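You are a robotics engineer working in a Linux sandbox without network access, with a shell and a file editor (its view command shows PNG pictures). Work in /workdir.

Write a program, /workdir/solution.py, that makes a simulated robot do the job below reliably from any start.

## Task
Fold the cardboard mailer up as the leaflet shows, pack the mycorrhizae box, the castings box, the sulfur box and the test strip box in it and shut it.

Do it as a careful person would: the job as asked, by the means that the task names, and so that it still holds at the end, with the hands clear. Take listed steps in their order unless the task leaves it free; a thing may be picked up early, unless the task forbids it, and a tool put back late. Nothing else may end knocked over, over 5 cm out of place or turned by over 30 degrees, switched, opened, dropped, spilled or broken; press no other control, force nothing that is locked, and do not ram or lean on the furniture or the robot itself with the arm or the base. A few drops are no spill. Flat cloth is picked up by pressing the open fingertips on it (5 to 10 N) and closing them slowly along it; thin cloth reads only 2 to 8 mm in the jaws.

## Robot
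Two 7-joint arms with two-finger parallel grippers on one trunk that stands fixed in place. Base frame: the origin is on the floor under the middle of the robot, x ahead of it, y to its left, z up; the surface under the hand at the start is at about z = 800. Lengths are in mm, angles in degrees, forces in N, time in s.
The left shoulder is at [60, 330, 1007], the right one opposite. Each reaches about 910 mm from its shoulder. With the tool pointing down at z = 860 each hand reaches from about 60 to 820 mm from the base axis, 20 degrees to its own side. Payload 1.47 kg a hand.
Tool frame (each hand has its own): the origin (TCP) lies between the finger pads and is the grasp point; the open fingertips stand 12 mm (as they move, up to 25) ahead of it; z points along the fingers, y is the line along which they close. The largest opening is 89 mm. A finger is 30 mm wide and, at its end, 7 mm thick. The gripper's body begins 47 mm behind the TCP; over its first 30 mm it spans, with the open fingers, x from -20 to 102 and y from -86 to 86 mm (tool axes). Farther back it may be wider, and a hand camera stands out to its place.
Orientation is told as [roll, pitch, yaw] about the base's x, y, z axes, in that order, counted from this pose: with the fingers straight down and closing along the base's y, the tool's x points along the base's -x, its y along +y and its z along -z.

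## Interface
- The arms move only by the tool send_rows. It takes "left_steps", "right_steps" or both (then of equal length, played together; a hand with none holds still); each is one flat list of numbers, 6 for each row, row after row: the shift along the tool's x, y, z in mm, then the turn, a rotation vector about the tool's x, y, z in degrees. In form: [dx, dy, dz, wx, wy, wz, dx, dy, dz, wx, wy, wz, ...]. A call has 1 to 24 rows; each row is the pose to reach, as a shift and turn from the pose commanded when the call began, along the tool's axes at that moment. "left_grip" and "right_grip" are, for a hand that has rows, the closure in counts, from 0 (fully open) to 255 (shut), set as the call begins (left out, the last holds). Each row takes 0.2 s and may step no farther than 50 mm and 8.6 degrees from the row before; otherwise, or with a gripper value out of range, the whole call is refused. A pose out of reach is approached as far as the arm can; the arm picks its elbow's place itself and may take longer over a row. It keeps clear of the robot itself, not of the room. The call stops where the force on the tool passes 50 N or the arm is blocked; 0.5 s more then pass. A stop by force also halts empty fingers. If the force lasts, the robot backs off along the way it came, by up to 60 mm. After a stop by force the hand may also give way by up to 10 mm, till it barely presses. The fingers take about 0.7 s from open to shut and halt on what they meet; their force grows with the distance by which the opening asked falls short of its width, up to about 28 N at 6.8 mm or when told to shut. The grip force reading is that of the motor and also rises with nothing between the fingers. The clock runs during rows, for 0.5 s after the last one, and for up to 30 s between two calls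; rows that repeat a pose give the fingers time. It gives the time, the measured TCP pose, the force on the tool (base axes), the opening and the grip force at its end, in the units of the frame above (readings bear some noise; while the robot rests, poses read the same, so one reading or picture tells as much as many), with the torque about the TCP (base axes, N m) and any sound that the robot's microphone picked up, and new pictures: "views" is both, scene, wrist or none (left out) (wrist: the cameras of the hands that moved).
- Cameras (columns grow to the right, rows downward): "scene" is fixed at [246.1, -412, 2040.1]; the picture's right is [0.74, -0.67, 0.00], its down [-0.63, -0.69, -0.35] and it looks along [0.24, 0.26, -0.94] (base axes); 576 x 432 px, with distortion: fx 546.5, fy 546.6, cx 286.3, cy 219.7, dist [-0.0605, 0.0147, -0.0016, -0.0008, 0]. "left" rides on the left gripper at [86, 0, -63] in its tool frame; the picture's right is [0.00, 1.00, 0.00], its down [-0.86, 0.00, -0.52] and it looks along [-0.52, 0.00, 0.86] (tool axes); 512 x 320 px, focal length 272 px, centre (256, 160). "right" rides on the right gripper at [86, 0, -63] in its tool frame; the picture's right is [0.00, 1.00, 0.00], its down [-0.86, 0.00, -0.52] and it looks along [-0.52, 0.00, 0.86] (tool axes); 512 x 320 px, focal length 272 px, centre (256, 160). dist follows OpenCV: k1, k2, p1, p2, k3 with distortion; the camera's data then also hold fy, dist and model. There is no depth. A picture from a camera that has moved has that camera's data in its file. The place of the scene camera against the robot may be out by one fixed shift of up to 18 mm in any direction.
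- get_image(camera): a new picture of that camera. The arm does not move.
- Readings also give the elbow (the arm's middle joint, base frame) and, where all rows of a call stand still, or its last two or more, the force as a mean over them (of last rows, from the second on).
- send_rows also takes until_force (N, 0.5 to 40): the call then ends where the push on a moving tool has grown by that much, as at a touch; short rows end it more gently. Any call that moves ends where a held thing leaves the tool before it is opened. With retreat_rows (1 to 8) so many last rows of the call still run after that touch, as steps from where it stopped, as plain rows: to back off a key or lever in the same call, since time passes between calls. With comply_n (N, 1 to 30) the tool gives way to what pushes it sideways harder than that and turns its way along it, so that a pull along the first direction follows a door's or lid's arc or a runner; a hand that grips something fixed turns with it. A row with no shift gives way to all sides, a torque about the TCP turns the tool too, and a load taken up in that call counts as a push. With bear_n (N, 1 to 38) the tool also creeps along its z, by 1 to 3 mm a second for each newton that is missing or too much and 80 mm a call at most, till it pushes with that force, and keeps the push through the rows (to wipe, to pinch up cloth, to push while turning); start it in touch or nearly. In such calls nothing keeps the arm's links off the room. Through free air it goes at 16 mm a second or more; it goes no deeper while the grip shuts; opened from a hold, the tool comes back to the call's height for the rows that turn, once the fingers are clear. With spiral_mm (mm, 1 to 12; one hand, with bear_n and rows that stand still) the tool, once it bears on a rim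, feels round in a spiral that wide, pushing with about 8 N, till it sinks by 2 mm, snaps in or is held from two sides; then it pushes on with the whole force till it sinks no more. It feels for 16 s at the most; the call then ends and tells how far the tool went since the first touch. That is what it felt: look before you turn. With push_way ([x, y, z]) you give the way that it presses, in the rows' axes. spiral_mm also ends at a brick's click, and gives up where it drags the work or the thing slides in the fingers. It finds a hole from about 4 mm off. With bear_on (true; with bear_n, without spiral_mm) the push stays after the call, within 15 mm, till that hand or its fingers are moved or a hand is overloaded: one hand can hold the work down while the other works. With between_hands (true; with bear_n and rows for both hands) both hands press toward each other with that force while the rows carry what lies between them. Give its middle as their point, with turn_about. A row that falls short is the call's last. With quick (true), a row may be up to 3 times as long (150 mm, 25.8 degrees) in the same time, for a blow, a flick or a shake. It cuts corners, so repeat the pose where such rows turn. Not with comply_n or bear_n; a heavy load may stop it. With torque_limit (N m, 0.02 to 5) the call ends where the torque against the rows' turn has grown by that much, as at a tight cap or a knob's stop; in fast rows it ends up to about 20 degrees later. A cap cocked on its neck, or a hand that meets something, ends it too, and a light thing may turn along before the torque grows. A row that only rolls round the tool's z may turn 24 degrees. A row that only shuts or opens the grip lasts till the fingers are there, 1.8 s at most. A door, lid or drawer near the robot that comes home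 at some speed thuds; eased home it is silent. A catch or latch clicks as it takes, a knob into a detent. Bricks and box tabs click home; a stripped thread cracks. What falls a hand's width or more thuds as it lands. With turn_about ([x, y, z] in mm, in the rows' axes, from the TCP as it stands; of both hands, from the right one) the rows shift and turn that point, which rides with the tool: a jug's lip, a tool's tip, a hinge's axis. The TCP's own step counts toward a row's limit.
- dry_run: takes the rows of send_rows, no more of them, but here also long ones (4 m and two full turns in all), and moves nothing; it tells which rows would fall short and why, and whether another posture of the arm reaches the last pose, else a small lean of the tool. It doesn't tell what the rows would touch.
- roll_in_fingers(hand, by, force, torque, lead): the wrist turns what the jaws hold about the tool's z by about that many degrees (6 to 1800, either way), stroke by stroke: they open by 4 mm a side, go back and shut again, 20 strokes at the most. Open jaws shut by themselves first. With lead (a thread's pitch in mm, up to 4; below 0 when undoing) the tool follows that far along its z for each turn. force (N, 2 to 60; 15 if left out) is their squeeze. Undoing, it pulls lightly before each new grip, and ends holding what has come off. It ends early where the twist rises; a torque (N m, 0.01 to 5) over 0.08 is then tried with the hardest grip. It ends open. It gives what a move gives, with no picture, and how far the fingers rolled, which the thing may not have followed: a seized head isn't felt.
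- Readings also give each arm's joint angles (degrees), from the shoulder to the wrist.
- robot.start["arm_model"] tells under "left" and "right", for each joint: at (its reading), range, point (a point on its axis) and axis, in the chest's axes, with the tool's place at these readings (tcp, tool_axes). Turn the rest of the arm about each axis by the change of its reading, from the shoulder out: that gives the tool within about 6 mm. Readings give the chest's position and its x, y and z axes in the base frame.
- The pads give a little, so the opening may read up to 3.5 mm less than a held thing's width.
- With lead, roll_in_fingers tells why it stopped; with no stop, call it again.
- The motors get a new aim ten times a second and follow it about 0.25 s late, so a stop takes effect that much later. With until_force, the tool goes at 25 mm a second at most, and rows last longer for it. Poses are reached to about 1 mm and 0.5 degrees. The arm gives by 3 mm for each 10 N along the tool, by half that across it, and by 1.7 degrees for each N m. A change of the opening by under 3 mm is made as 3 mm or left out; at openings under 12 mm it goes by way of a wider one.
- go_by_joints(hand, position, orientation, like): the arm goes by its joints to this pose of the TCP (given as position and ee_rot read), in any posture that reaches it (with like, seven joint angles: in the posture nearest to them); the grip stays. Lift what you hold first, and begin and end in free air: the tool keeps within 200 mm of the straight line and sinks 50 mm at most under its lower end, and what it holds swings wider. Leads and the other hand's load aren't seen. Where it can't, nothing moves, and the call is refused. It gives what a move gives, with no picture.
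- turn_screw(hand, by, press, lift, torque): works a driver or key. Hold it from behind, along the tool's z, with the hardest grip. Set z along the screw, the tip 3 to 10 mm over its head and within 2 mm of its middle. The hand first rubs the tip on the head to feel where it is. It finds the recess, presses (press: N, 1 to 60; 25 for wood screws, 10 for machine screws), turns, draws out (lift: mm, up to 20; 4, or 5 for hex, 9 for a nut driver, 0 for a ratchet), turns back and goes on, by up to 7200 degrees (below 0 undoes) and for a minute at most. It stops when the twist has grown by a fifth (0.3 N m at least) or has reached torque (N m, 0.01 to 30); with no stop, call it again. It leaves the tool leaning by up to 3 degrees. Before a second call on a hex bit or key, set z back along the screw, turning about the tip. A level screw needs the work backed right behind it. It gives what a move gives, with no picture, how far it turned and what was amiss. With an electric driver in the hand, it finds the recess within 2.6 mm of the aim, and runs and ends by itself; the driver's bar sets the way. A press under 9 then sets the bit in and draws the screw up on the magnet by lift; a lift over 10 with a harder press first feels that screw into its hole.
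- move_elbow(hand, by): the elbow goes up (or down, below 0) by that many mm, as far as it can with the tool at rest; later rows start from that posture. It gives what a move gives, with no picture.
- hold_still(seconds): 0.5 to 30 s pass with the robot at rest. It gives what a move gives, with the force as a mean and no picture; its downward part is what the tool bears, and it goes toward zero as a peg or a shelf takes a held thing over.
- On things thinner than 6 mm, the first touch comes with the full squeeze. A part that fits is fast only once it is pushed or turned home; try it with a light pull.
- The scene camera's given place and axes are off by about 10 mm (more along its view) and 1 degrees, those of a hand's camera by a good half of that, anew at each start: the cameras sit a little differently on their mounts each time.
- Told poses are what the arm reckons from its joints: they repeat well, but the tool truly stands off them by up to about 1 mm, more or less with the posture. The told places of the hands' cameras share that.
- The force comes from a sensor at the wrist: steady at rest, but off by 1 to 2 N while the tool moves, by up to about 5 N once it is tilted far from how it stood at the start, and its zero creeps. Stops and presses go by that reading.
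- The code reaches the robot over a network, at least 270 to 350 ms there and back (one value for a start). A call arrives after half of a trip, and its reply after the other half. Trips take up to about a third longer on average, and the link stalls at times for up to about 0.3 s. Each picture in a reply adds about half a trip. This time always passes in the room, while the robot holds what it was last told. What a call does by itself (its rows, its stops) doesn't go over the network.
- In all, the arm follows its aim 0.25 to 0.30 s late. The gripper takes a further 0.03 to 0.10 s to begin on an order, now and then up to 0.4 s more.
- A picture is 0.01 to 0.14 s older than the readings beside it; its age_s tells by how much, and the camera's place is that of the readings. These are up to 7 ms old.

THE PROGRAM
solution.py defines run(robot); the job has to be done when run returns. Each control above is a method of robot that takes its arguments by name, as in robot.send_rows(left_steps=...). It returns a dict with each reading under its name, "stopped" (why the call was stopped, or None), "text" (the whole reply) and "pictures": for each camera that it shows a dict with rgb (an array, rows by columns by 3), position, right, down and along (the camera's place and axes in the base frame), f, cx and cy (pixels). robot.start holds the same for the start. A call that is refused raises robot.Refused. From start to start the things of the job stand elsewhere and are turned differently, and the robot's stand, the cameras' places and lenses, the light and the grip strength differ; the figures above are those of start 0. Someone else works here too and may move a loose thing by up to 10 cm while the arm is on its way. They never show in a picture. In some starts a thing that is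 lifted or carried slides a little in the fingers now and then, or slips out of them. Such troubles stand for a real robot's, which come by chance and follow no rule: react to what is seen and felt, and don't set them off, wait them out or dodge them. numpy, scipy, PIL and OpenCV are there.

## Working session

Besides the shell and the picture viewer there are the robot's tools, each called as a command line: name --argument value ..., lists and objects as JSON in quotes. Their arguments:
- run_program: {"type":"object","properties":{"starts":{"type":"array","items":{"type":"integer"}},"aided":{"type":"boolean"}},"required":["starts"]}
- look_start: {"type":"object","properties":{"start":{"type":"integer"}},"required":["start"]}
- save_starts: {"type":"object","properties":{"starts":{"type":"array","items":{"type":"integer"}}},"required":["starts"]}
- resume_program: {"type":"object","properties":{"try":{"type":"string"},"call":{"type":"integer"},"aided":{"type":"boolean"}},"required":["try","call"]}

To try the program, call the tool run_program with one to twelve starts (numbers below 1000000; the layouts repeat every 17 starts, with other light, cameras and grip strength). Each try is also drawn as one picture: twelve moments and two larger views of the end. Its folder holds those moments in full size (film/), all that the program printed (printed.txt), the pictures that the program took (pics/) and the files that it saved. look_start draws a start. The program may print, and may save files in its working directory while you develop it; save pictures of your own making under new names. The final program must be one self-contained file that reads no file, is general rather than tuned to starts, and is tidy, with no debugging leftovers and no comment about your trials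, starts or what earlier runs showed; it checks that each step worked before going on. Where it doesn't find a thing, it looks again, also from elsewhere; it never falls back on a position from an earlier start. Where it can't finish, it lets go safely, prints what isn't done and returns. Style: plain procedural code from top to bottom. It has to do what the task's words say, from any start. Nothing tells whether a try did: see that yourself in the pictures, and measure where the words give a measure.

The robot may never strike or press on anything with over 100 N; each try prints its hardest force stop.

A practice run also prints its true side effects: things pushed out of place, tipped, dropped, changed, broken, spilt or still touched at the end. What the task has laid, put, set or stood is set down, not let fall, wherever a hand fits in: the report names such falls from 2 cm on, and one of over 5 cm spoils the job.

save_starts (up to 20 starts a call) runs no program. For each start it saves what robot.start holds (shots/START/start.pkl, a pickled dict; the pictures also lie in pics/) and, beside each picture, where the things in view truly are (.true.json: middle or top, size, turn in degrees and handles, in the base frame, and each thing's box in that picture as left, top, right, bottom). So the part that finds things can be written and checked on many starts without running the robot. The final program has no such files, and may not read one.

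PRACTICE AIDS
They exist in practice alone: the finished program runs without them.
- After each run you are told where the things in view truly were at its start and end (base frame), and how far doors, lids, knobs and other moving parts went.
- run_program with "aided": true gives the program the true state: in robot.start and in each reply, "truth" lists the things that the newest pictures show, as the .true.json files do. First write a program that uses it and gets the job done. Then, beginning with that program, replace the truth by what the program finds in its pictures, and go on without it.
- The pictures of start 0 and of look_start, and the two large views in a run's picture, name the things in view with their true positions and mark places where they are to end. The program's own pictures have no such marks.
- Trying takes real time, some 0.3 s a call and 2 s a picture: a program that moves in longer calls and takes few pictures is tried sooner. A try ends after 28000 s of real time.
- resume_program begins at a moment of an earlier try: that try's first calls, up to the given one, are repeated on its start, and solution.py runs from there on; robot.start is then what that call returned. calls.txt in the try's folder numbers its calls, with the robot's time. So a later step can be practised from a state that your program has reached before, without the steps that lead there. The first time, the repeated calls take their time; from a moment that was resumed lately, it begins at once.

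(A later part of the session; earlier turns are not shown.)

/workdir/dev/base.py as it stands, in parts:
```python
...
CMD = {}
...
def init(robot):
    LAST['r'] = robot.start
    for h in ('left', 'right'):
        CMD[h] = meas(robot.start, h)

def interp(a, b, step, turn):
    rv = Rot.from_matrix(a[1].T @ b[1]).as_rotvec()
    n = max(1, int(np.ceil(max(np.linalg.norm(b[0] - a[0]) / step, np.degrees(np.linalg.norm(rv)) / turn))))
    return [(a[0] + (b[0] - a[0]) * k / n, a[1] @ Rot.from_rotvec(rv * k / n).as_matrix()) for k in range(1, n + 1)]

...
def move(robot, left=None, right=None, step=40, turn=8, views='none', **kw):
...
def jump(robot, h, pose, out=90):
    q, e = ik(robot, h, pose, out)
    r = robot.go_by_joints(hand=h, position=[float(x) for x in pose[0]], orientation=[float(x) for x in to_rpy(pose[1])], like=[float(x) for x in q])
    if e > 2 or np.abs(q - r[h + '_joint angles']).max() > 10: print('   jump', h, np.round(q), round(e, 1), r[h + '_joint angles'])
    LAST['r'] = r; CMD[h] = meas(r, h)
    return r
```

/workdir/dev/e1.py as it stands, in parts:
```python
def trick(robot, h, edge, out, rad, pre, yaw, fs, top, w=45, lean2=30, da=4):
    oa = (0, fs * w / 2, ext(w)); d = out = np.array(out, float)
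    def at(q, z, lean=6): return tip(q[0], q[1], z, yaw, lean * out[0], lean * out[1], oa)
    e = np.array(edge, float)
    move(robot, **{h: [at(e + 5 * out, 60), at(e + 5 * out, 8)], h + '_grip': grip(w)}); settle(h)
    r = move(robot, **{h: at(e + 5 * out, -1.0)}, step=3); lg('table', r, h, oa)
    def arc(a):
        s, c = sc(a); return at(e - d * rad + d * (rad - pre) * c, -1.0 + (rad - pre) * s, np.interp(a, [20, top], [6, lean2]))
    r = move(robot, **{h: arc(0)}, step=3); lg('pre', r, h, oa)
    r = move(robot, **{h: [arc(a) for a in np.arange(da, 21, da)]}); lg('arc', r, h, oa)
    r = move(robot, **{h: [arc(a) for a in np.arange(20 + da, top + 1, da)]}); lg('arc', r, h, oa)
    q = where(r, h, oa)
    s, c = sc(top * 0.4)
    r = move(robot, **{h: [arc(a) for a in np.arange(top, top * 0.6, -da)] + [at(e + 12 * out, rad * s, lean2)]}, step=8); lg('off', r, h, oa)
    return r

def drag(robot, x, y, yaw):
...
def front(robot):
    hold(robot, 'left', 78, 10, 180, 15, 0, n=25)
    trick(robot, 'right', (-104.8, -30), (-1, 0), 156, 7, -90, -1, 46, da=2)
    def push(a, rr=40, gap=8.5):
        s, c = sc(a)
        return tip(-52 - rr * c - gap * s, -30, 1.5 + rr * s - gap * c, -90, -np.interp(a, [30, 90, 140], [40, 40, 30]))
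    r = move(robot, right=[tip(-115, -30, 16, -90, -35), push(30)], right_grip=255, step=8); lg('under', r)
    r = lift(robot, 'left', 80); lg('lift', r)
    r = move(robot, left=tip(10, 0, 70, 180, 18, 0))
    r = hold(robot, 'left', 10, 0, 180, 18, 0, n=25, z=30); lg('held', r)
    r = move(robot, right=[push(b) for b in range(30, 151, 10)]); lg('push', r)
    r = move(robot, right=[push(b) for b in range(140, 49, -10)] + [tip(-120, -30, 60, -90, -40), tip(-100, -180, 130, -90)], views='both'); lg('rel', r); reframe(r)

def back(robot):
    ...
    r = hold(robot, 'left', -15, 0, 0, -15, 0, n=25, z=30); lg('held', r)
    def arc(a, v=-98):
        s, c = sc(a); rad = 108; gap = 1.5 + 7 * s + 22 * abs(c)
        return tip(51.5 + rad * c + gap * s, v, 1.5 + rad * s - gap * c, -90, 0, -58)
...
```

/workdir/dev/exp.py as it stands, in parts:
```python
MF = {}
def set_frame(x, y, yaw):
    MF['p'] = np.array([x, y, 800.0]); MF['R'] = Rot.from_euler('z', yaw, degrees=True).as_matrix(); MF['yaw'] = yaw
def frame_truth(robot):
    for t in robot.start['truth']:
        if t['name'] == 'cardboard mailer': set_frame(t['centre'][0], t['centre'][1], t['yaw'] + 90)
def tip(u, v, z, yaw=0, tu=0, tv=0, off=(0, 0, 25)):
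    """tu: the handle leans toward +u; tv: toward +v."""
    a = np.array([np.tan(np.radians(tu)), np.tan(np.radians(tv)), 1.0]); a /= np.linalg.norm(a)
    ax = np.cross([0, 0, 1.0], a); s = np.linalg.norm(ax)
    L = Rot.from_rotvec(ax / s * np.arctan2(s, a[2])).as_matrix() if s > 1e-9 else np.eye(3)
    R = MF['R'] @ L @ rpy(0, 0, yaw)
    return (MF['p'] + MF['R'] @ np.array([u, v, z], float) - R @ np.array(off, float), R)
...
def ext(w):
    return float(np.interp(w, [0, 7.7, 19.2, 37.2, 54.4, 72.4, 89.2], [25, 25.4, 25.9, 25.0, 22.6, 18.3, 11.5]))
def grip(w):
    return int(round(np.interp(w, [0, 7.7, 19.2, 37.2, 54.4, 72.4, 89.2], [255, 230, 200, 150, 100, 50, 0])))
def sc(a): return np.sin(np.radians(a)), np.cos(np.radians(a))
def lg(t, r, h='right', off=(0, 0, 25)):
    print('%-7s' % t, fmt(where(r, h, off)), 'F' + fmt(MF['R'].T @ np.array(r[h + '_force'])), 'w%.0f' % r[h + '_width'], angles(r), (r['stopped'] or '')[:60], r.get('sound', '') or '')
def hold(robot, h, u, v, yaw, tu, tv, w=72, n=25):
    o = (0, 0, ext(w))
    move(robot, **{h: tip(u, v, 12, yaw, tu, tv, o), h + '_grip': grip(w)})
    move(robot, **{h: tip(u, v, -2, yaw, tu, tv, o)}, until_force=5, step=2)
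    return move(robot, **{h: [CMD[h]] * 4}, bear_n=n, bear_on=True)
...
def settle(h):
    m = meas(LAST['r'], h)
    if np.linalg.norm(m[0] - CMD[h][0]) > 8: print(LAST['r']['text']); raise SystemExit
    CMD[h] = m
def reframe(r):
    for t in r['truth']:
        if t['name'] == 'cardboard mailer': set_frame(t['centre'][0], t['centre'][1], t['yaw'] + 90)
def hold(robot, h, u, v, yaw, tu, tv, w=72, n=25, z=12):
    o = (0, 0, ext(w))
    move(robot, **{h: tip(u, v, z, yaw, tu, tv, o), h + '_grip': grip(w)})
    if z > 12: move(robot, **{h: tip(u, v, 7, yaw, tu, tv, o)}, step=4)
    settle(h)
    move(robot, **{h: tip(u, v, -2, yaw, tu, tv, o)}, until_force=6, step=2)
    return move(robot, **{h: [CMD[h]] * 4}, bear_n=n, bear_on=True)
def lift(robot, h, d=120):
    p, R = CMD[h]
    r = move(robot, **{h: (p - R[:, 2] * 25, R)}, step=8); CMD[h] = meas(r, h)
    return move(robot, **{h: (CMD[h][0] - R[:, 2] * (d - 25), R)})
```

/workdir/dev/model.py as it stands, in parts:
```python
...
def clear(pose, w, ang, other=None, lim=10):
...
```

run_program --starts '[9]' --aided true

```text
start 9: the program ran to its end; ended at 104 s after 40 calls; force stops 0; side effects: kit box is still touched; picture: runs/026_start9/film.png
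truly, at the start (base frame, mm): cardboard mailer middle [599.0, 67.0, 801.0], turned -100.0 degrees; mycorrhizae box middle [522.0, 305.0, 810.0], turned -31.0 degrees; cardboard mailer inside top [603.0, 66.0, 803.0], turned -100.0 degrees; castings box middle [617.0, 309.0, 810.0], turned -9.0 degrees; sulfur box middle [499.0, -262.0, 810.0], turned 16.0 degrees; test strip box middle [615.0, -255.0, 810.0], turned 11.0 degrees; cardboard mailer right front ear middle [505.0, -26.0, 801.0], turned to -0.0 degrees (shut 90.0, open 0.0); cardboard mailer right inner wall middle [569.0, -105.0, 801.0], turned to -0.0 degrees (shut 90.0, open 0.0); cardboard mailer right wall top middle [574.0, -76.0, 801.0], turned to -0.0 degrees (shut 90.0, open 0.0); cardboard mailer right outer wall middle [579.0, -47.0, 801.0], turned to -0.0 degrees (shut 90.0, open 0.0); cardboard mailer front wall middle [522.0, 80.0, 801.0], turned to 0.0 degrees (shut 90.0, open 0.0); cardboard mailer right back ear middle [656.0, -52.0, 801.0], turned to 0.0 degrees (shut 90.0, open 0.0); cardboard mailer back wall middle [676.0, 53.0, 801.0], turned to -0.0 degrees (shut 90.0, open 0.0); cardboard mailer left front ear middle [542.0, 185.0, 801.0], turned to -0.0 degrees (shut 90.0, open 0.0); cardboard mailer right lid wing middle [735.0, -55.0, 801.0], turned to 0.0 degrees (shut 90.0, open 0.0); cardboard mailer lid middle [751.0, 40.0, 801.0], turned to -0.0 degrees (shut 90.0, open 0.0)
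truly, at the end (base frame, mm): cardboard mailer middle [522.0, 32.0, 801.0], turned -84.0 degrees; mycorrhizae box middle [522.0, 305.0, 810.0], turned -31.0 degrees; cardboard mailer inside top [526.0, 32.0, 803.0], turned -84.0 degrees; castings box middle [617.0, 309.0, 810.0], turned -9.0 degrees; sulfur box middle [499.0, -262.0, 810.0], turned 16.0 degrees; test strip box middle [615.0, -255.0, 810.0], turned 11.0 degrees; cardboard mailer front wall middle [457.0, 25.0, 824.0], turned to 57.7 degrees (shut 90.0, open 0.0); cardboard mailer back wall middle [599.0, 40.0, 806.0], turned to 10.5 degrees (shut 90.0, open 0.0); cardboard mailer right lid wing middle [685.0, -47.0, 819.0], turned to -1.5 degrees (shut 90.0, open 0.0); cardboard mailer right front ear middle [469.0, -82.0, 823.0], turned to -1.0 degrees (shut 90.0, open 0.0); cardboard mailer right back ear middle [610.0, -66.0, 806.0], turned to 0.1 degrees (shut 90.0, open 0.0); cardboard mailer right outer wall middle [535.0, -82.0, 802.0], turned to 0.1 degrees (shut 90.0, open 0.0); cardboard mailer left front ear middle [446.0, 131.0, 823.0], turned to -1.0 degrees (shut 90.0, open 0.0); cardboard mailer left outer wall middle [510.0, 146.0, 802.0], turned to 0.4 degrees (shut 90.0, open 0.0); cardboard mailer right inner wall middle [541.0, -141.0, 802.0], turned to 0.1 degrees (shut 90.0, open 0.0); cardboard mailer right wall top middle [538.0, -112.0, 802.0], turned to -0.0 degrees (shut 90.0, open 0.0)
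truly, parts that move: cardboard mailer right front ear turns from 90 (shut) to 0 (open) degrees: -0 at the start, -3.1 to -0 on the way, -1 at the end; cardboard mailer right inner wall turns from 90 (shut) to 0 (open) degrees: -0 at the start, -0 to 0.1 on the way, 0.1 at the end; cardboard mailer right wall top turns from 90 (shut) to 0 (open) degrees: -0 at the start, -0 to -0 on the way, -0 at the end; cardboard mailer right outer wall turns from 90 (shut) to 0 (open) degrees: -0 at the start, -0 to 2.5 on the way, 0.1 at the end; cardboard mailer front wall turns from 90 (shut) to 0 (open) degrees: 0 at the start, 0 to 136.5 on the way, 57.7 at the end; cardboard mailer right back ear turns from 90 (shut) to 0 (open) degrees: 0 at the start, 0 to 0.1 on the way, 0.1 at the end; cardboard mailer back wall turns from 90 (shut) to 0 (open) degrees: -0 at the start, -0 to 40.3 on the way, 10.5 at the end; cardboard mailer left front ear turns from 90 (shut) to 0 (open) degrees: -0 at the start, -3.2 to -0 on the way, -1 at the end
down    (68.2,160.1,0.4) F(1.1,-0.1,2.5) w0 @[599, 67, 801] -10 tilt0  
down    (68.1,-159.4,-0.5) F(-0.6,0.4,1.6) w0 @[599, 67, 801] -10 tilt0  
pulled  (58.9,154.3,-0.1) F(2.5,-0.3,3.0) w0 @[517, 30, 802] 1 tilt0  
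pulled  (59.8,-154.8,-0.7) F(0.3,-0.1,2.1) w0 @[517, 30, 802] 1 tilt0  
up      (66.5,-175.1,120.0) F(0.0,0.4,0.0) w0 @[517, 30, 802] 1 tilt0  
table   (-109.6,-29.2,0.2) F(-0.7,-1.6,2.8) w45 @[517, 30, 802] 1 tilt0  
pre     (-103.1,-29.2,-0.1) F(-9.3,-1.6,5.5) w47 @[517, 30, 802] 1 tilt0  
arc     (-94.6,-29.6,48.3) F(-9.0,-2.2,1.3) w46 @[519, 29, 816] 1 tilt16 B=15.2 F=7.5  
arc     (-58.1,-29.3,109.2) F(-11.3,-4.7,8.1) w46 @[530, 29, 835] 1 tilt41 B=40.3 F=9.8 low=2.6 row=2.1  
off     (-116.2,-29.4,49.2) F(-0.2,0.2,-0.3) w45 @[519, 29, 814] 1 tilt14 B=14.4 F=1.2 low=2.5 row=2.1  
under   (-90.3,-29.6,13.9) F(-0.9,0.3,-0.2) w0 @[519, 29, 816] 1 tilt16 B=15.8 F=1.2 low=2.5  
lift    (-90.0,-29.7,13.7) F(-0.3,0.3,-0.1) w0 @[519, 29, 816] 1 tilt16 B=15.7 F=1.2 row=1.3  
held    (-91.3,-30.4,12.3) F(-2.2,0.2,-3.8) w0 @[518, 29, 811] 1 tilt11 B=15.4 F=13.4 low=2.7 row=2.5  
push    (-21.6,-29.1,31.4) F(-5.1,-1.2,4.0) w0 @[517, 29, 801] 1 tilt0 B=15.1 F=136.5 lfe=-3.2 low=0.6 rfe=-3.1  
rel     (-100.1,-180.1,128.9) F(-0.0,-0.2,-0.3) w0 @[517, 29, 801] 1 tilt0 B=15.1 F=57.7 lfe=-1 low=0.6 rfe=-1  
held    (-99.2,-178.9,129.4) F(-0.2,0.1,0.0) w0 @[517, 29, 801] 1 tilt0 B=13.9 F=57.7 lfe=-1 rfe=-1  
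under   (161.6,-99.1,17.7) F(0.7,-2.4,0.5) w0 @[522, 32, 801] 6 tilt0 B=8.3 F=57.7 LID=-1.5 lfe=-1 rfe=-1 rlw=-4.9  
arc     (121.7,-96.9,84.6) F(-0.1,0.2,-0.1) w0 @[522, 32, 801] 6 tilt0 B=10.5 F=57.7 lfe=-1 rfe=-1 rlw=-1.5  
arc     (60.0,-97.5,108.9) F(-0.1,0.2,0.1) w0 @[522, 32, 801] 6 tilt0 B=10.5 F=57.7 lfe=-1 rfe=-1  
arc     (6.4,-97.7,100.9) F(-0.1,0.4,-0.1) w0 @[522, 32, 801] 6 tilt0 B=10.5 F=57.7 lfe=-1 rfe=-1  
rel     (143.7,-148.8,61.7) F(0.0,0.6,0.0) w0 @[522, 32, 801] 6 tilt0 B=10.5 F=57.7 lfe=-1 rfe=-1 rlw=-1.5
```

```bash
cd /workdir; cat > dev/prim.py <<'E'
def lidpose(a, s=-1):
    sn, c = sc(a); rad = 112; gap = 1.5 + 15 * sn + 9 * abs(c)
    lean = np.interp(a, [10, 25, 45], [43, 48, 65]); v = np.interp(a, [10, 25, 45], [106, 100, 90])
    z = 1.5 + rad * sn - gap * c - np.interp(a, [10, 45, 90], [12, 8, 0])
    return tip(51.5 + rad * c + gap * sn, s * v, max(z, 7), 180, 0, s * lean)
def earpose(s, e, th, al, rho=30):
    sw, cw = sc(th); er = np.array([e * cw, 0, sw]); en = np.array([-e * sw, 0, cw]); eo = np.array([0, s, 0.])
    sa, ca = sc(al); d = ca * eo + sa * en; n = -sa * eo + ca * en
    gap = 1.5 + 7 * abs(ca) + 12 * abs(sa)
    p = np.array([e * 51.5, s * 85, 1.5]) + rho * d - gap * n + np.interp(al, [-20, 0, 60], [32, 26, 18]) * er
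    tu = np.interp(al, [0, 90, 150], [(90 - th) * 0.8, 0, -15 if e > 0 else 10]) * e
    return tip(*p, s * 90, tu, s * np.interp(al, [0, 90, 150], [45, 40, 30]))
def chainpose(s, a, bend=30, d=25, u=-10):
    # closed fingers behind the inner wall, outer wall at angle a
    B = np.array([88.3, 1.5]) + 53 * np.array(sc(a)[::-1]); C = B + 6.7 * np.array(sc(a + bend / 2)[::-1])
    sn, c = sc(a + bend); p = C + d * np.array([c, sn]) + 8.5 * np.array([sn, -c])
    return tip(u, s * p[0], max(p[1], 6), 180, 0, s * np.interp(a, [0, 40], [35, 35]))
def rollpose(s, x, z, lean, w, u=-10):
    # x: inward distance of the outer pad's tip from the outer crease
    return tip(u, s * (88.3 - x), z, 180, 0, s * lean, (0, -s * w / 2, ext(w)))
E
cat > dev/c1.py <<'E'
import sys; sys.path.insert(0,'dev')
exec(open('dev/base.py').read()+open('dev/exp.py').read()+open('dev/prim.py').read())
from model import clear
set_frame(0,0,0)
H=(tip(-15,0,3,0,-15,0,(0,0,ext(72))),72)
for a in (10,15,20,30,45,60,90,110,120): print('lid',a,clear(lidpose(a),0,dict(F=58,B=max(a,18)),H,8), '| H',clear(*H,dict(F=58,B=a),None,8) if a>100 else '')
H=(tip(0,35,3,270,0,20,(0,0,ext(50))),50)
for a in (0,10,20,40,60,80,90): print('chain',a,clear(chainpose(-1,a),0,dict(F=60,B=55,row=a,rwt=15,riw=15,rfe=75,rbe=75),H,8))
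for x,z,l,w,b in ((-30,62,30,32,40),(-15,55,30,32,70),(-2,47,30,32,90),(-2,30,15,32,130),(-2,14,0,32,150),(-2,14,0,10,180)): print('roll',x,z,clear(rollpose(-1,x,z,l,w),w,dict(F=65,B=65,row=90,rwt=b/2,riw=b/2,rfe=90,rbe=90),H,8))
E
python3 dev/c1.py
```

```text
lid 10 fing-/rlw=-1 knuck-/rlw=-1 fing+/table=2 fing-/table=7 fing+/rlw=8 | H 
lid 15 fing-/rlw=-1 knuck-/rlw=-1 fing+/table=2 fing-/table=7 fing+/rlw=7 | H 
lid 20 fing-/rlw=-1 knuck-/rlw=-1 fing+/rlw=3 | H 
lid 30 fing-/rlw=-1 knuck-/rlw=-1 fing+/rlw=2 | H 
lid 45 fing-/rlw=-1 knuck-/rlw=-1 fing+/rlw=3 | H 
lid 60 fing-/rlw=-1 knuck-/rlw=-1 fing+/rlw=1 | H 
lid 90 fing-/rlw=-0 fing+/rlw=-0 | H 
lid 110 fing+/rlw=1 fing-/rlw=3 | H fing+/base=-1 fing-/base=-1 xbox/LID=-1 fing+/table=-1 fing-/table=-1 xbox/TUCK=-1 wrist/TUCK=-1 body/TUCK=8
lid 120 fing+/rlw=1 fing-/rlw=4 | H body/TUCK=-1 body/LID=-1 fing+/base=-1 fing-/base=-1 fing+/table=-1 fing-/table=-1 wrist/TUCK=0 xbox/LID=2
chain 0 fing-/riw=-1 fing+/riw=-1 fing+/table=4 knuck+/boxes=6
chain 10 fing-/riw=-1 fing+/riw=0
chain 20 fing-/riw=-1 fing+/riw=5 knuck-/riw=6
chain 40 fing-/riw=-1 fing+/riw=7 knuck-/riw=7
chain 60 fing-/riw=1 fing+/riw=7
chain 80 fing-/riw=3 fing+/riw=7
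chain 90 fing-/riw=4 fing+/riw=7
roll -30 62 
roll -15 55 fing-/riw=6
roll -2 47 fing+/row=0 fing-/riw=2 fing+/rfe=4 fing+/rwt=5
roll -2 30 fing-/riw=-1 fing+/row=0 cam/rlw=1 fing+/rfe=4 cam/LID=7
roll -2 14 fing-/riw=-1 cam/LID=-1 cam/rlw=-1 fing+/row=0 fing+/rwt=2 fing+/rfe=4 knuck+/row=5 knuck+/rwt=6 fing+/riw=8
roll -2 14 cam/LID=-1 cam/rlw=-1 fing-/riw=-0 fing+/row=0 fing-/rwt=1 fing+/rwt=2 fing-/rfe=3 fing+/rfe=4 knuck-/riw=4 knuck+/row=5 knuck-/rwt=5 knuck+/rwt=6 fing-/row=7 fing+/riw=7 fing-/rbe=8
```

```bash
cd /workdir; python3 - <<'E'
s=open('dev/prim.py').read()
a=s.index('def earpose'); 
s='''def lidpose(a, s=-1):
    # upper corner of the closed fingers under the wing
    sn, c = sc(a); rad = np.interp(a, [20, 60], [120, 110])
    lean = np.interp(a, [12, 35], [50, 65]); v = np.interp(a, [12, 20, 40], [108, 104, 88])
    gap = 1.5 + 9 * sn + (118 - v) / np.tan(np.radians(lean)) * max(c, 0)
    return tip(51.5 + rad * c + gap * sn, s * v, max(1.5 + rad * sn - gap * c, 26), s * 90, 0, s * lean, (15, 0, 25))
'''+s[a:]
s=s.replace("return tip(u, s * p[0], max(p[1], 6), 180, 0, s * np.interp(a, [0, 40], [35, 35]))","return tip(u, s * p[0], max(p[1], 6), 0, 0, s * 33)")
s=s.replace("def chainpose(s, a, bend=30, d=25, u=-10):","def chainpose(s, a, bend=35, u=-10):\n    d = np.interp(a, [20, 60], [38, 25])")
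s=s.replace("z, 180, 0, s * lean, (0, -s * w / 2, ext(w)))","z, 0, 0, s * lean, (0, s * w / 2, ext(w)))")
open('dev/prim.py','w').write(s)
s=open('dev/e1.py').read()
s=s.replace("156, 7, -90, -1, 46, da=2)","156, 7, -90, -1, 62, da=2, lean2=32)")
a=s.index('    def arc(a, v=-98)'); b=s.index('def run')
s=s[:a]+'''    p = lidpose(10); out = MF['R'] @ np.array([0, -1., 0])
    r = move(robot, right=[tip(60, -200, 130, -90, 0, -50), (p[0] + 40 * out + [0, 0, 50], p[1]), (p[0] + 25 * out, p[1]), p], step=20); lg('under', r)
    r = move(robot, right=[lidpose(a) for a in range(15, 61, 5)]); lg('arc', r)
    r = move(robot, right=[lidpose(a) for a in range(65, 91, 5)]); lg('arc', r)
    r = move(robot, right=[lidpose(a) for a in range(95, 116, 5)], views='both'); lg('arc', r)
    p = lidpose(35)
    r = move(robot, right=[lidpose(a) for a in range(110, 34, -5)] + [(p[0] + 70 * out + [0, 0, 30], p[1])], views='both'); lg('rel', r); reframe(r)

def ears(robot, s, thF=60, thB=50):
    W, H = ('right', 'left') if s < 0 else ('left', 'right')
    for e, th in ((1, thB), (-1, thF)):
        p = earpose(s, e, th, -20); out = MF['R'] @ np.array([0, s, 0.5])
        r = move(robot, **{W: [(p[0] + 50 * out + [0, 0, 70], p[1]), (p[0] + 40 * out, p[1]), p], W + '_grip': 255}, step=25)
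        r = move(robot, **{W: [earpose(s, e, th, a) for a in range(-10, 161, 10)]}, views='both'); lg('ear', r, W)
        p = earpose(s, e, th, 50)
        r = move(robot, **{W: [earpose(s, e, th, a) for a in range(150, 49, -10)] + [(p[0] + 40 * out + [0, 0, 60], p[1])]}); lg('rel', r, W)

def side(robot, s):
    W, H = ('right', 'left') if s < 0 else ('left', 'right')
    jump(robot, W, tip(-28, s * 200, 150, 0))
    trick(robot, W, (-28, s * 198.5), (0, s), 54, 8, 0, s, 80, lean2=30, da=5)
    r = move(robot, **{W: [tip(-10, s * 215, 30, 0, 0, s * 33), chainpose(s, 0, 25)], W + '_grip': 255}, step=6); lg('under', r, W)
    r = move(robot, **{W: [chainpose(s, a) for a in range(0, 41, 8)]}); lg('chain', r, W)
    r = move(robot, **{W: [chainpose(s, a) for a in range(48, 81, 8)]}, views='both'); lg('chain', r, W)
    w = 32
    r = move(robot, **{W: rollpose(s, -30, 60, 30, w), W + '_grip': grip(w)}, step=5); lg('open', r, W)
    for x, z, l, w in ((-15, 55, 30, 32), (-2, 47, 30, 32), (-2, 30, 15, 32), (-2, 14, 0, 32), (-2, 14, 0, 20), (-2, 14, 0, 8), (-2, 14, 0, 0)):
        r = move(robot, **{W: [rollpose(s, x, z, l, max(w, 9))] * (1 if w > 30 else 4), W + '_grip': grip(w)}, step=4, turn=4, views='both' if w == 0 else 'none'); lg('roll', r, W)
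    r = move(robot, **{W: [rollpose(s, -10, 14, 0, 30)] * 3, W + '_grip': grip(30)}, step=4); lg('open', r, W)
    r = move(robot, **{W: rollpose(s, -10, 120, 0, 30)}, views='both'); lg('up', r, W)

def run(robot):
    init(robot); frame_truth(robot)
    drag(robot, 515, 25, 0); front(robot); back(robot)
    lift(robot, 'left', 150); o = (0, 0, ext(50))
    jump(robot, 'left', tip(0, 35, 170, 270, 0, 20, o))
    r = hold(robot, 'left', 0, 35, 270, 0, 20, w=50); lg('held', r, 'left')
    ears(robot, -1); side(robot, -1)
'''
open('dev/e1.py','w').write(s)
s=open('dev/exp.py').read()
s=s.replace("if z > 12: move(robot, **{h: tip(u, v, 7, yaw, tu, tv, o)}, step=4)\n    settle(h)\n    move(robot, **{h: tip(u, v, -2, yaw, tu, tv, o)}, until_force=6, step=2)\n    return move(robot, **{h: [CMD[h]] * 4}, bear_n=n, bear_on=True)\ndef lift","settle(h)\n    move(robot, **{h: tip(u, v, 0, yaw, tu, tv, o)}, step=4)\n    r = move(robot, **{h: [CMD[h]] * 5}, bear_n=n, bear_on=True); lg('hold', r, h, o)\n    return r\ndef lift")
open('dev/exp.py','w').write(s)
E
sed -i 's/n=25, z=30); lg(.held., r)/n=25, z=45)/' dev/e1.py
cat dev/base.py dev/exp.py dev/prim.py dev/e1.py > solution.py
cat > dev/c1.py <<'E'
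import sys; sys.path.insert(0,'dev')
exec(open('dev/base.py').read()+open('dev/exp.py').read()+open('dev/prim.py').read())
from model import clear
set_frame(0,0,0)
H=(tip(-15,0,3,0,-15,0,(0,0,ext(72))),72)
for a in (10,15,20,30,45,60,90,110): print('lid',a,clear(lidpose(a),0,dict(F=58,B=max(a,18)),H,8))
H=(tip(0,35,3,270,0,20,(0,0,ext(50))),50)
print(clear(*H,dict(F=58,B=50)))
for a in (0,10,20,40,60,80): print('chain',a,clear(chainpose(-1,a),0,dict(F=60,B=55,row=a,rwt=17,riw=17,rfe=75,rbe=75),H,8))
for x,z,l,w,b in ((-2,47,30,32,90),(-2,30,15,32,130),(-2,14,0,32,150)): print('roll',x,z,clear(rollpose(-1,x,z,l,w),w,dict(F=65,B=65,row=90,rwt=b/2,riw=b/2,rfe=90,rbe=90),H,30))
E
python3 dev/c1.py
```

```text
lid 10 fing-/rlw=2 fing-/table=3 fing+/table=3 fing+/rlw=3
lid 15 fing-/rlw=1 fing+/table=2 fing-/table=2 fing+/rlw=3
lid 20 fing-/rlw=1 fing+/rlw=3 fing-/table=5 fing+/table=5
lid 30 fing-/rlw=1 fing+/rlw=4 knuck-/rlw=8
lid 45 fing-/rlw=1 knuck-/rlw=2 fing+/rlw=6
lid 60 knuck-/rlw=0 fing-/rlw=1 fing+/rlw=8
lid 90 fing-/rlw=-1 knuck-/rlw=1
lid 110 fing-/rlw=-1 fing+/rlw=-1 knuck-/rlw=0
fing-/table=-2 fing+/table=-2 fing+/base=-1 fing-/base=-1
chain 0 fing+/riw=-1 fing-/riw=1
chain 10 fing+/riw=-1 fing-/riw=3
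chain 20 fing+/riw=-1 fing-/riw=6
chain 40 fing+/riw=-1 fing-/riw=6
chain 60 fing+/riw=1 fing-/riw=7
chain 80 fing+/riw=3 fing-/riw=7
roll -2 47 fing-/row=0 fing+/riw=2 fing-/rfe=4 fing-/rwt=5 fing-/riw=11 fing-/rbe=16 fing+/rwt=20 fing+/rfe=23 fing+/row=25 knuck-/rwt=29 knuck-/row=29
roll -2 30 fing+/riw=-1 fing-/row=0 fing-/rfe=4 fing-/rwt=8 fing-/rbe=9 fing-/riw=14 fing+/rwt=17 fing+/rfe=19 knuck-/row=21 knuck-/rwt=21 fing+/row=22 knuck-/rfe=25 knuck-/riw=26 knuck+/riw=26 fing-/base=27 fing+/rbe=27 knuck+/rwt=27 fing-/table=28
roll -2 14 fing+/riw=-1 fing-/row=0 fing-/rwt=2 fing-/rfe=4 knuck-/row=5 knuck-/rwt=6 fing-/riw=8 fing-/rbe=8 knuck-/rfe=11 fing+/base=11 fing-/base=11 knuck-/riw=11 fing+/table=14 fing-/table=14 knuck+/riw=22 fing+/rwt=23 fing+/rfe=25 fing+/rbe=26 knuck-/rbe=26 knuck+/rwt=27 fing+/F=28 fing-/F=28 body/rwt=28 fing+/row=29 body/riw=29
```

run_program --starts '[9]' --aided true

```text
start 9: the program ran to its end; ended at 196 s after 70 calls; force stops 1, the hardest at 53 N; side effects: kit box is still touched; picture: runs/027_start9/film.png
truly, at the start (base frame, mm): cardboard mailer middle [599.0, 67.0, 801.0], turned -100.0 degrees; mycorrhizae box middle [522.0, 305.0, 810.0], turned -31.0 degrees; cardboard mailer inside top [603.0, 66.0, 803.0], turned -100.0 degrees; castings box middle [617.0, 309.0, 810.0], turned -9.0 degrees; sulfur box middle [499.0, -262.0, 810.0], turned 16.0 degrees; test strip box middle [615.0, -255.0, 810.0], turned 11.0 degrees; cardboard mailer right front ear middle [505.0, -26.0, 801.0], turned to -0.0 degrees (shut 90.0, open 0.0); cardboard mailer right inner wall middle [569.0, -105.0, 801.0], turned to -0.0 degrees (shut 90.0, open 0.0); cardboard mailer right wall top middle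 [574.0, -76.0, 801.0], turned to -0.0 degrees (shut 90.0, open 0.0); cardboard mailer right outer wall middle [579.0, -47.0, 801.0], turned to -0.0 degrees (shut 90.0, open 0.0); cardboard mailer front wall middle [522.0, 80.0, 801.0], turned to 0.0 degrees (shut 90.0, open 0.0); cardboard mailer right back ear middle [656.0, -52.0, 801.0], turned to 0.0 degrees (shut 90.0, open 0.0); cardboard mailer back wall middle [676.0, 53.0, 801.0], turned to -0.0 degrees (shut 90.0, open 0.0); cardboard mailer left front ear middle [542.0, 185.0, 801.0], turned to -0.0 degrees (shut 90.0, open 0.0); cardboard mailer right lid wing middle [735.0, -55.0, 801.0], turned to 0.0 degrees (shut 90.0, open 0.0); cardboard mailer lid middle [751.0, 40.0, 801.0], turned to -0.0 degrees (shut 90.0, open 0.0)
truly, at the end (base frame, mm): cardboard mailer middle [523.0, 19.0, 801.0], turned -88.0 degrees; mycorrhizae box middle [522.0, 305.0, 810.0], turned -31.0 degrees; cardboard mailer inside top [527.0, 19.0, 803.0], turned -88.0 degrees; castings box middle [617.0, 309.0, 810.0], turned -9.0 degrees; sulfur box middle [499.0, -262.0, 810.0], turned 16.0 degrees; test strip box middle [615.0, -255.0, 810.0], turned 11.0 degrees; cardboard mailer right inner wall middle [527.0, -98.0, 871.0], turned to 60.8 degrees (shut 90.0, open 0.0); cardboard mailer left outer wall middle [519.0, 134.0, 802.0], turned to 0.6 degrees (shut 90.0, open 0.0); cardboard mailer front wall middle [458.0, 17.0, 824.0], turned to 60.1 degrees (shut 90.0, open 0.0); cardboard mailer back wall middle [592.0, 21.0, 822.0], turned to 50.1 degrees (shut 90.0, open 0.0); cardboard mailer left front ear middle [455.0, 124.0, 823.0], turned to -1.3 degrees (shut 90.0, open 0.0); cardboard mailer right wall top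 middle [527.0, -105.0, 845.0], turned to 1.3 degrees (shut 90.0, open 0.0); cardboard mailer right front ear middle [480.0, -75.0, 834.0], turned to 71.2 degrees (shut 90.0, open 0.0); cardboard mailer left back ear middle [587.0, 128.0, 821.0], turned to 0.1 degrees (shut 90.0, open 0.0); cardboard mailer right outer wall middle [526.0, -87.0, 822.0], turned to 50.5 degrees (shut 90.0, open 0.0); cardboard mailer left wall top middle [518.0, 164.0, 802.0], turned to -0.0 degrees (shut 90.0, open 0.0)
truly, parts that move: cardboard mailer right front ear turns from 90 (shut) to 0 (open) degrees: -0 at the start, -1.6 to 153.8 on the way, 71.2 at the end; cardboard mailer right inner wall turns from 90 (shut) to 0 (open) degrees: -0 at the start, -0 to 103.9 on the way, 60.8 at the end; cardboard mailer right wall top turns from 90 (shut) to 0 (open) degrees: -0 at the start, -0.7 to 10.7 on the way, 1.3 at the end; cardboard mailer right outer wall turns from 90 (shut) to 0 (open) degrees: -0 at the start, -0 to 95.4 on the way, 50.5 at the end; cardboard mailer front wall turns from 90 (shut) to 0 (open) degrees: 0 at the start, 0 to 135.4 on the way, 60.1 at the end; cardboard mailer right back ear turns from 90 (shut) to 0 (open) degrees: 0 at the start, 0 to 158.7 on the way, 116.4 at the end; cardboard mailer back wall turns from 90 (shut) to 0 (open) degrees: -0 at the start, -0 to 105.6 on the way, 50.1 at the end; cardboard mailer left front ear turns from 90 (shut) to 0 (open) degrees: -0 at the start, -1.6 to -0 on the way, -1.3 at the end
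0.2,0.3,0.0) w45 @[520, 27, 801] 2 tilt0 B=44.6 F=57.8 lfe=-1.3 rfe=80.9 riw=33.8 row=0.9 rwt=1.3  
under   (-6.8,-198.9,16.3) F(-6.9,-21.9,14.3) w0 @[521, 28, 801] 2 tilt0 B=44.6 F=57.8 lfe=-1.3 rfe=80.9 riw=35.1 rwt=-0.7  
chain   (-10.0,-150.1,69.4) F(-0.4,-1.1,-0.2) w0 @[521, 28, 801] 2 tilt0 B=44.6 F=57.8 lfe=-1.3 rfe=80.9 riw=60.4 row=20.5 rwt=9.1  
chain   (-10.2,-94.9,86.8) F(-0.3,-1.1,0.7) w0 @[521, 28, 801] 2 tilt0 B=44.6 F=57.8 lfe=-1.3 rbe=75.5 rfe=80.9 riw=67.8 row=51.7 rwt=10.7  
open    (-9.9,-105.8,68.9) F(1.4,-1.1,2.0) w32 @[521, 28, 801] 2 tilt0 B=44.6 F=57.8 lfe=-1.3 rbe=75.5 rfe=80.9 riw=85.1 row=30.9 rwt=10.7  
roll    (-10.4,-91.4,65.0) F(-1.1,-3.1,4.9) w32 @[521, 28, 801] 2 tilt0 B=44.3 F=57.8 lfe=-1.3 rbe=78.1 rfe=80.9 riw=102 row=38.4 rwt=10.7  
roll    (-10.6,-78.8,57.5) F(-2.4,-2.9,5.2) w34 @[521, 28, 801] 2 tilt0 B=44.6 F=57.8 lfe=-1.3 rbe=106.7 rfe=82 riw=100.3 row=61.4 rwt=10.7  
roll    (-10.3,-64.4,48.4) F(-3.3,10.0,20.8) w35 @[521, 28, 801] 2 tilt0 B=51.8 F=57.8 lfe=-1.3 rbe=130.5 rfe=82.9 riw=100.1 row=79.1 rwt=10  
roll    (-10.6,-52.4,39.1) F(-5.0,18.7,34.1) w36 @[521, 28, 801] 2 tilt0 B=72.7 F=57.8 lfe=-1.3 rbe=158.7 rfe=99.7 riw=100.1 row=95.4 rwt=9.6  
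roll    (-9.9,-52.7,40.2) F(-2.6,27.5,32.7) w24 @[522, 24, 801] 2 tilt0 B=72.4 F=57.8 lfe=-1.3 low=0.7 rbe=157.9 rfe=96.6 riw=101 row=93.8 rwt=9.4  
   NOTE stopped in row 5 (right hand): the arm was blocked; the commanded pose is now the measured one [[158.3, -33.6, -117.5, 110.1, -33.9, 54.0, -125.9]]
roll    (-9.1,-52.8,46.2) F(0.2,2.7,5.4) w16 @[522, 20, 801] 2 tilt0 B=63.6 F=57.8 lfe=-1.3 low=0.7 rbe=146.1 rfe=87.4 riw=102.3 row=86.6 rwt=9.1 stopped in row 5 (right hand): the arm was blocked; the comm 
   NOTE stopped in row 12 (right hand): the force on the tool passed its limit at 53 N (the readings are from after the stop); the commanded pose is now the measured one [[158.4, -34.0, -117.1, 109.3, -34.0, 54.8, -125.8]]
roll    (-8.0,-51.1,48.3) F(1.1,-0.1,3.0) w0 @[523, 20, 801] 2 tilt0 B=61.1 F=57.8 lfe=-1.3 low=0.7 rbe=141.4 rfe=86.1 riw=102.6 row=84.4 rwt=8.8 stopped in row 12 (right hand): the force on the tool passed 
open    (-9.4,-77.9,20.7) F(1.6,6.9,9.8) w35 @[523, 19, 801] 2 tilt0 B=50.8 F=59.4 lfe=-1.3 low=0.6 rbe=116.4 rfe=74.3 riw=103.9 row=65 rwt=9.6  
up      (-10.4,-84.5,93.8) F(-0.0,-0.2,0.1) w34 @[523, 19, 801] 2 tilt0 B=50.1 F=60.1 lfe=-1.3 low=0.6 rfe=71.2 riw=60.8 row=50.5 rwt=1.3 stopped in row 3 (right hand): the held thing left the tool;
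```

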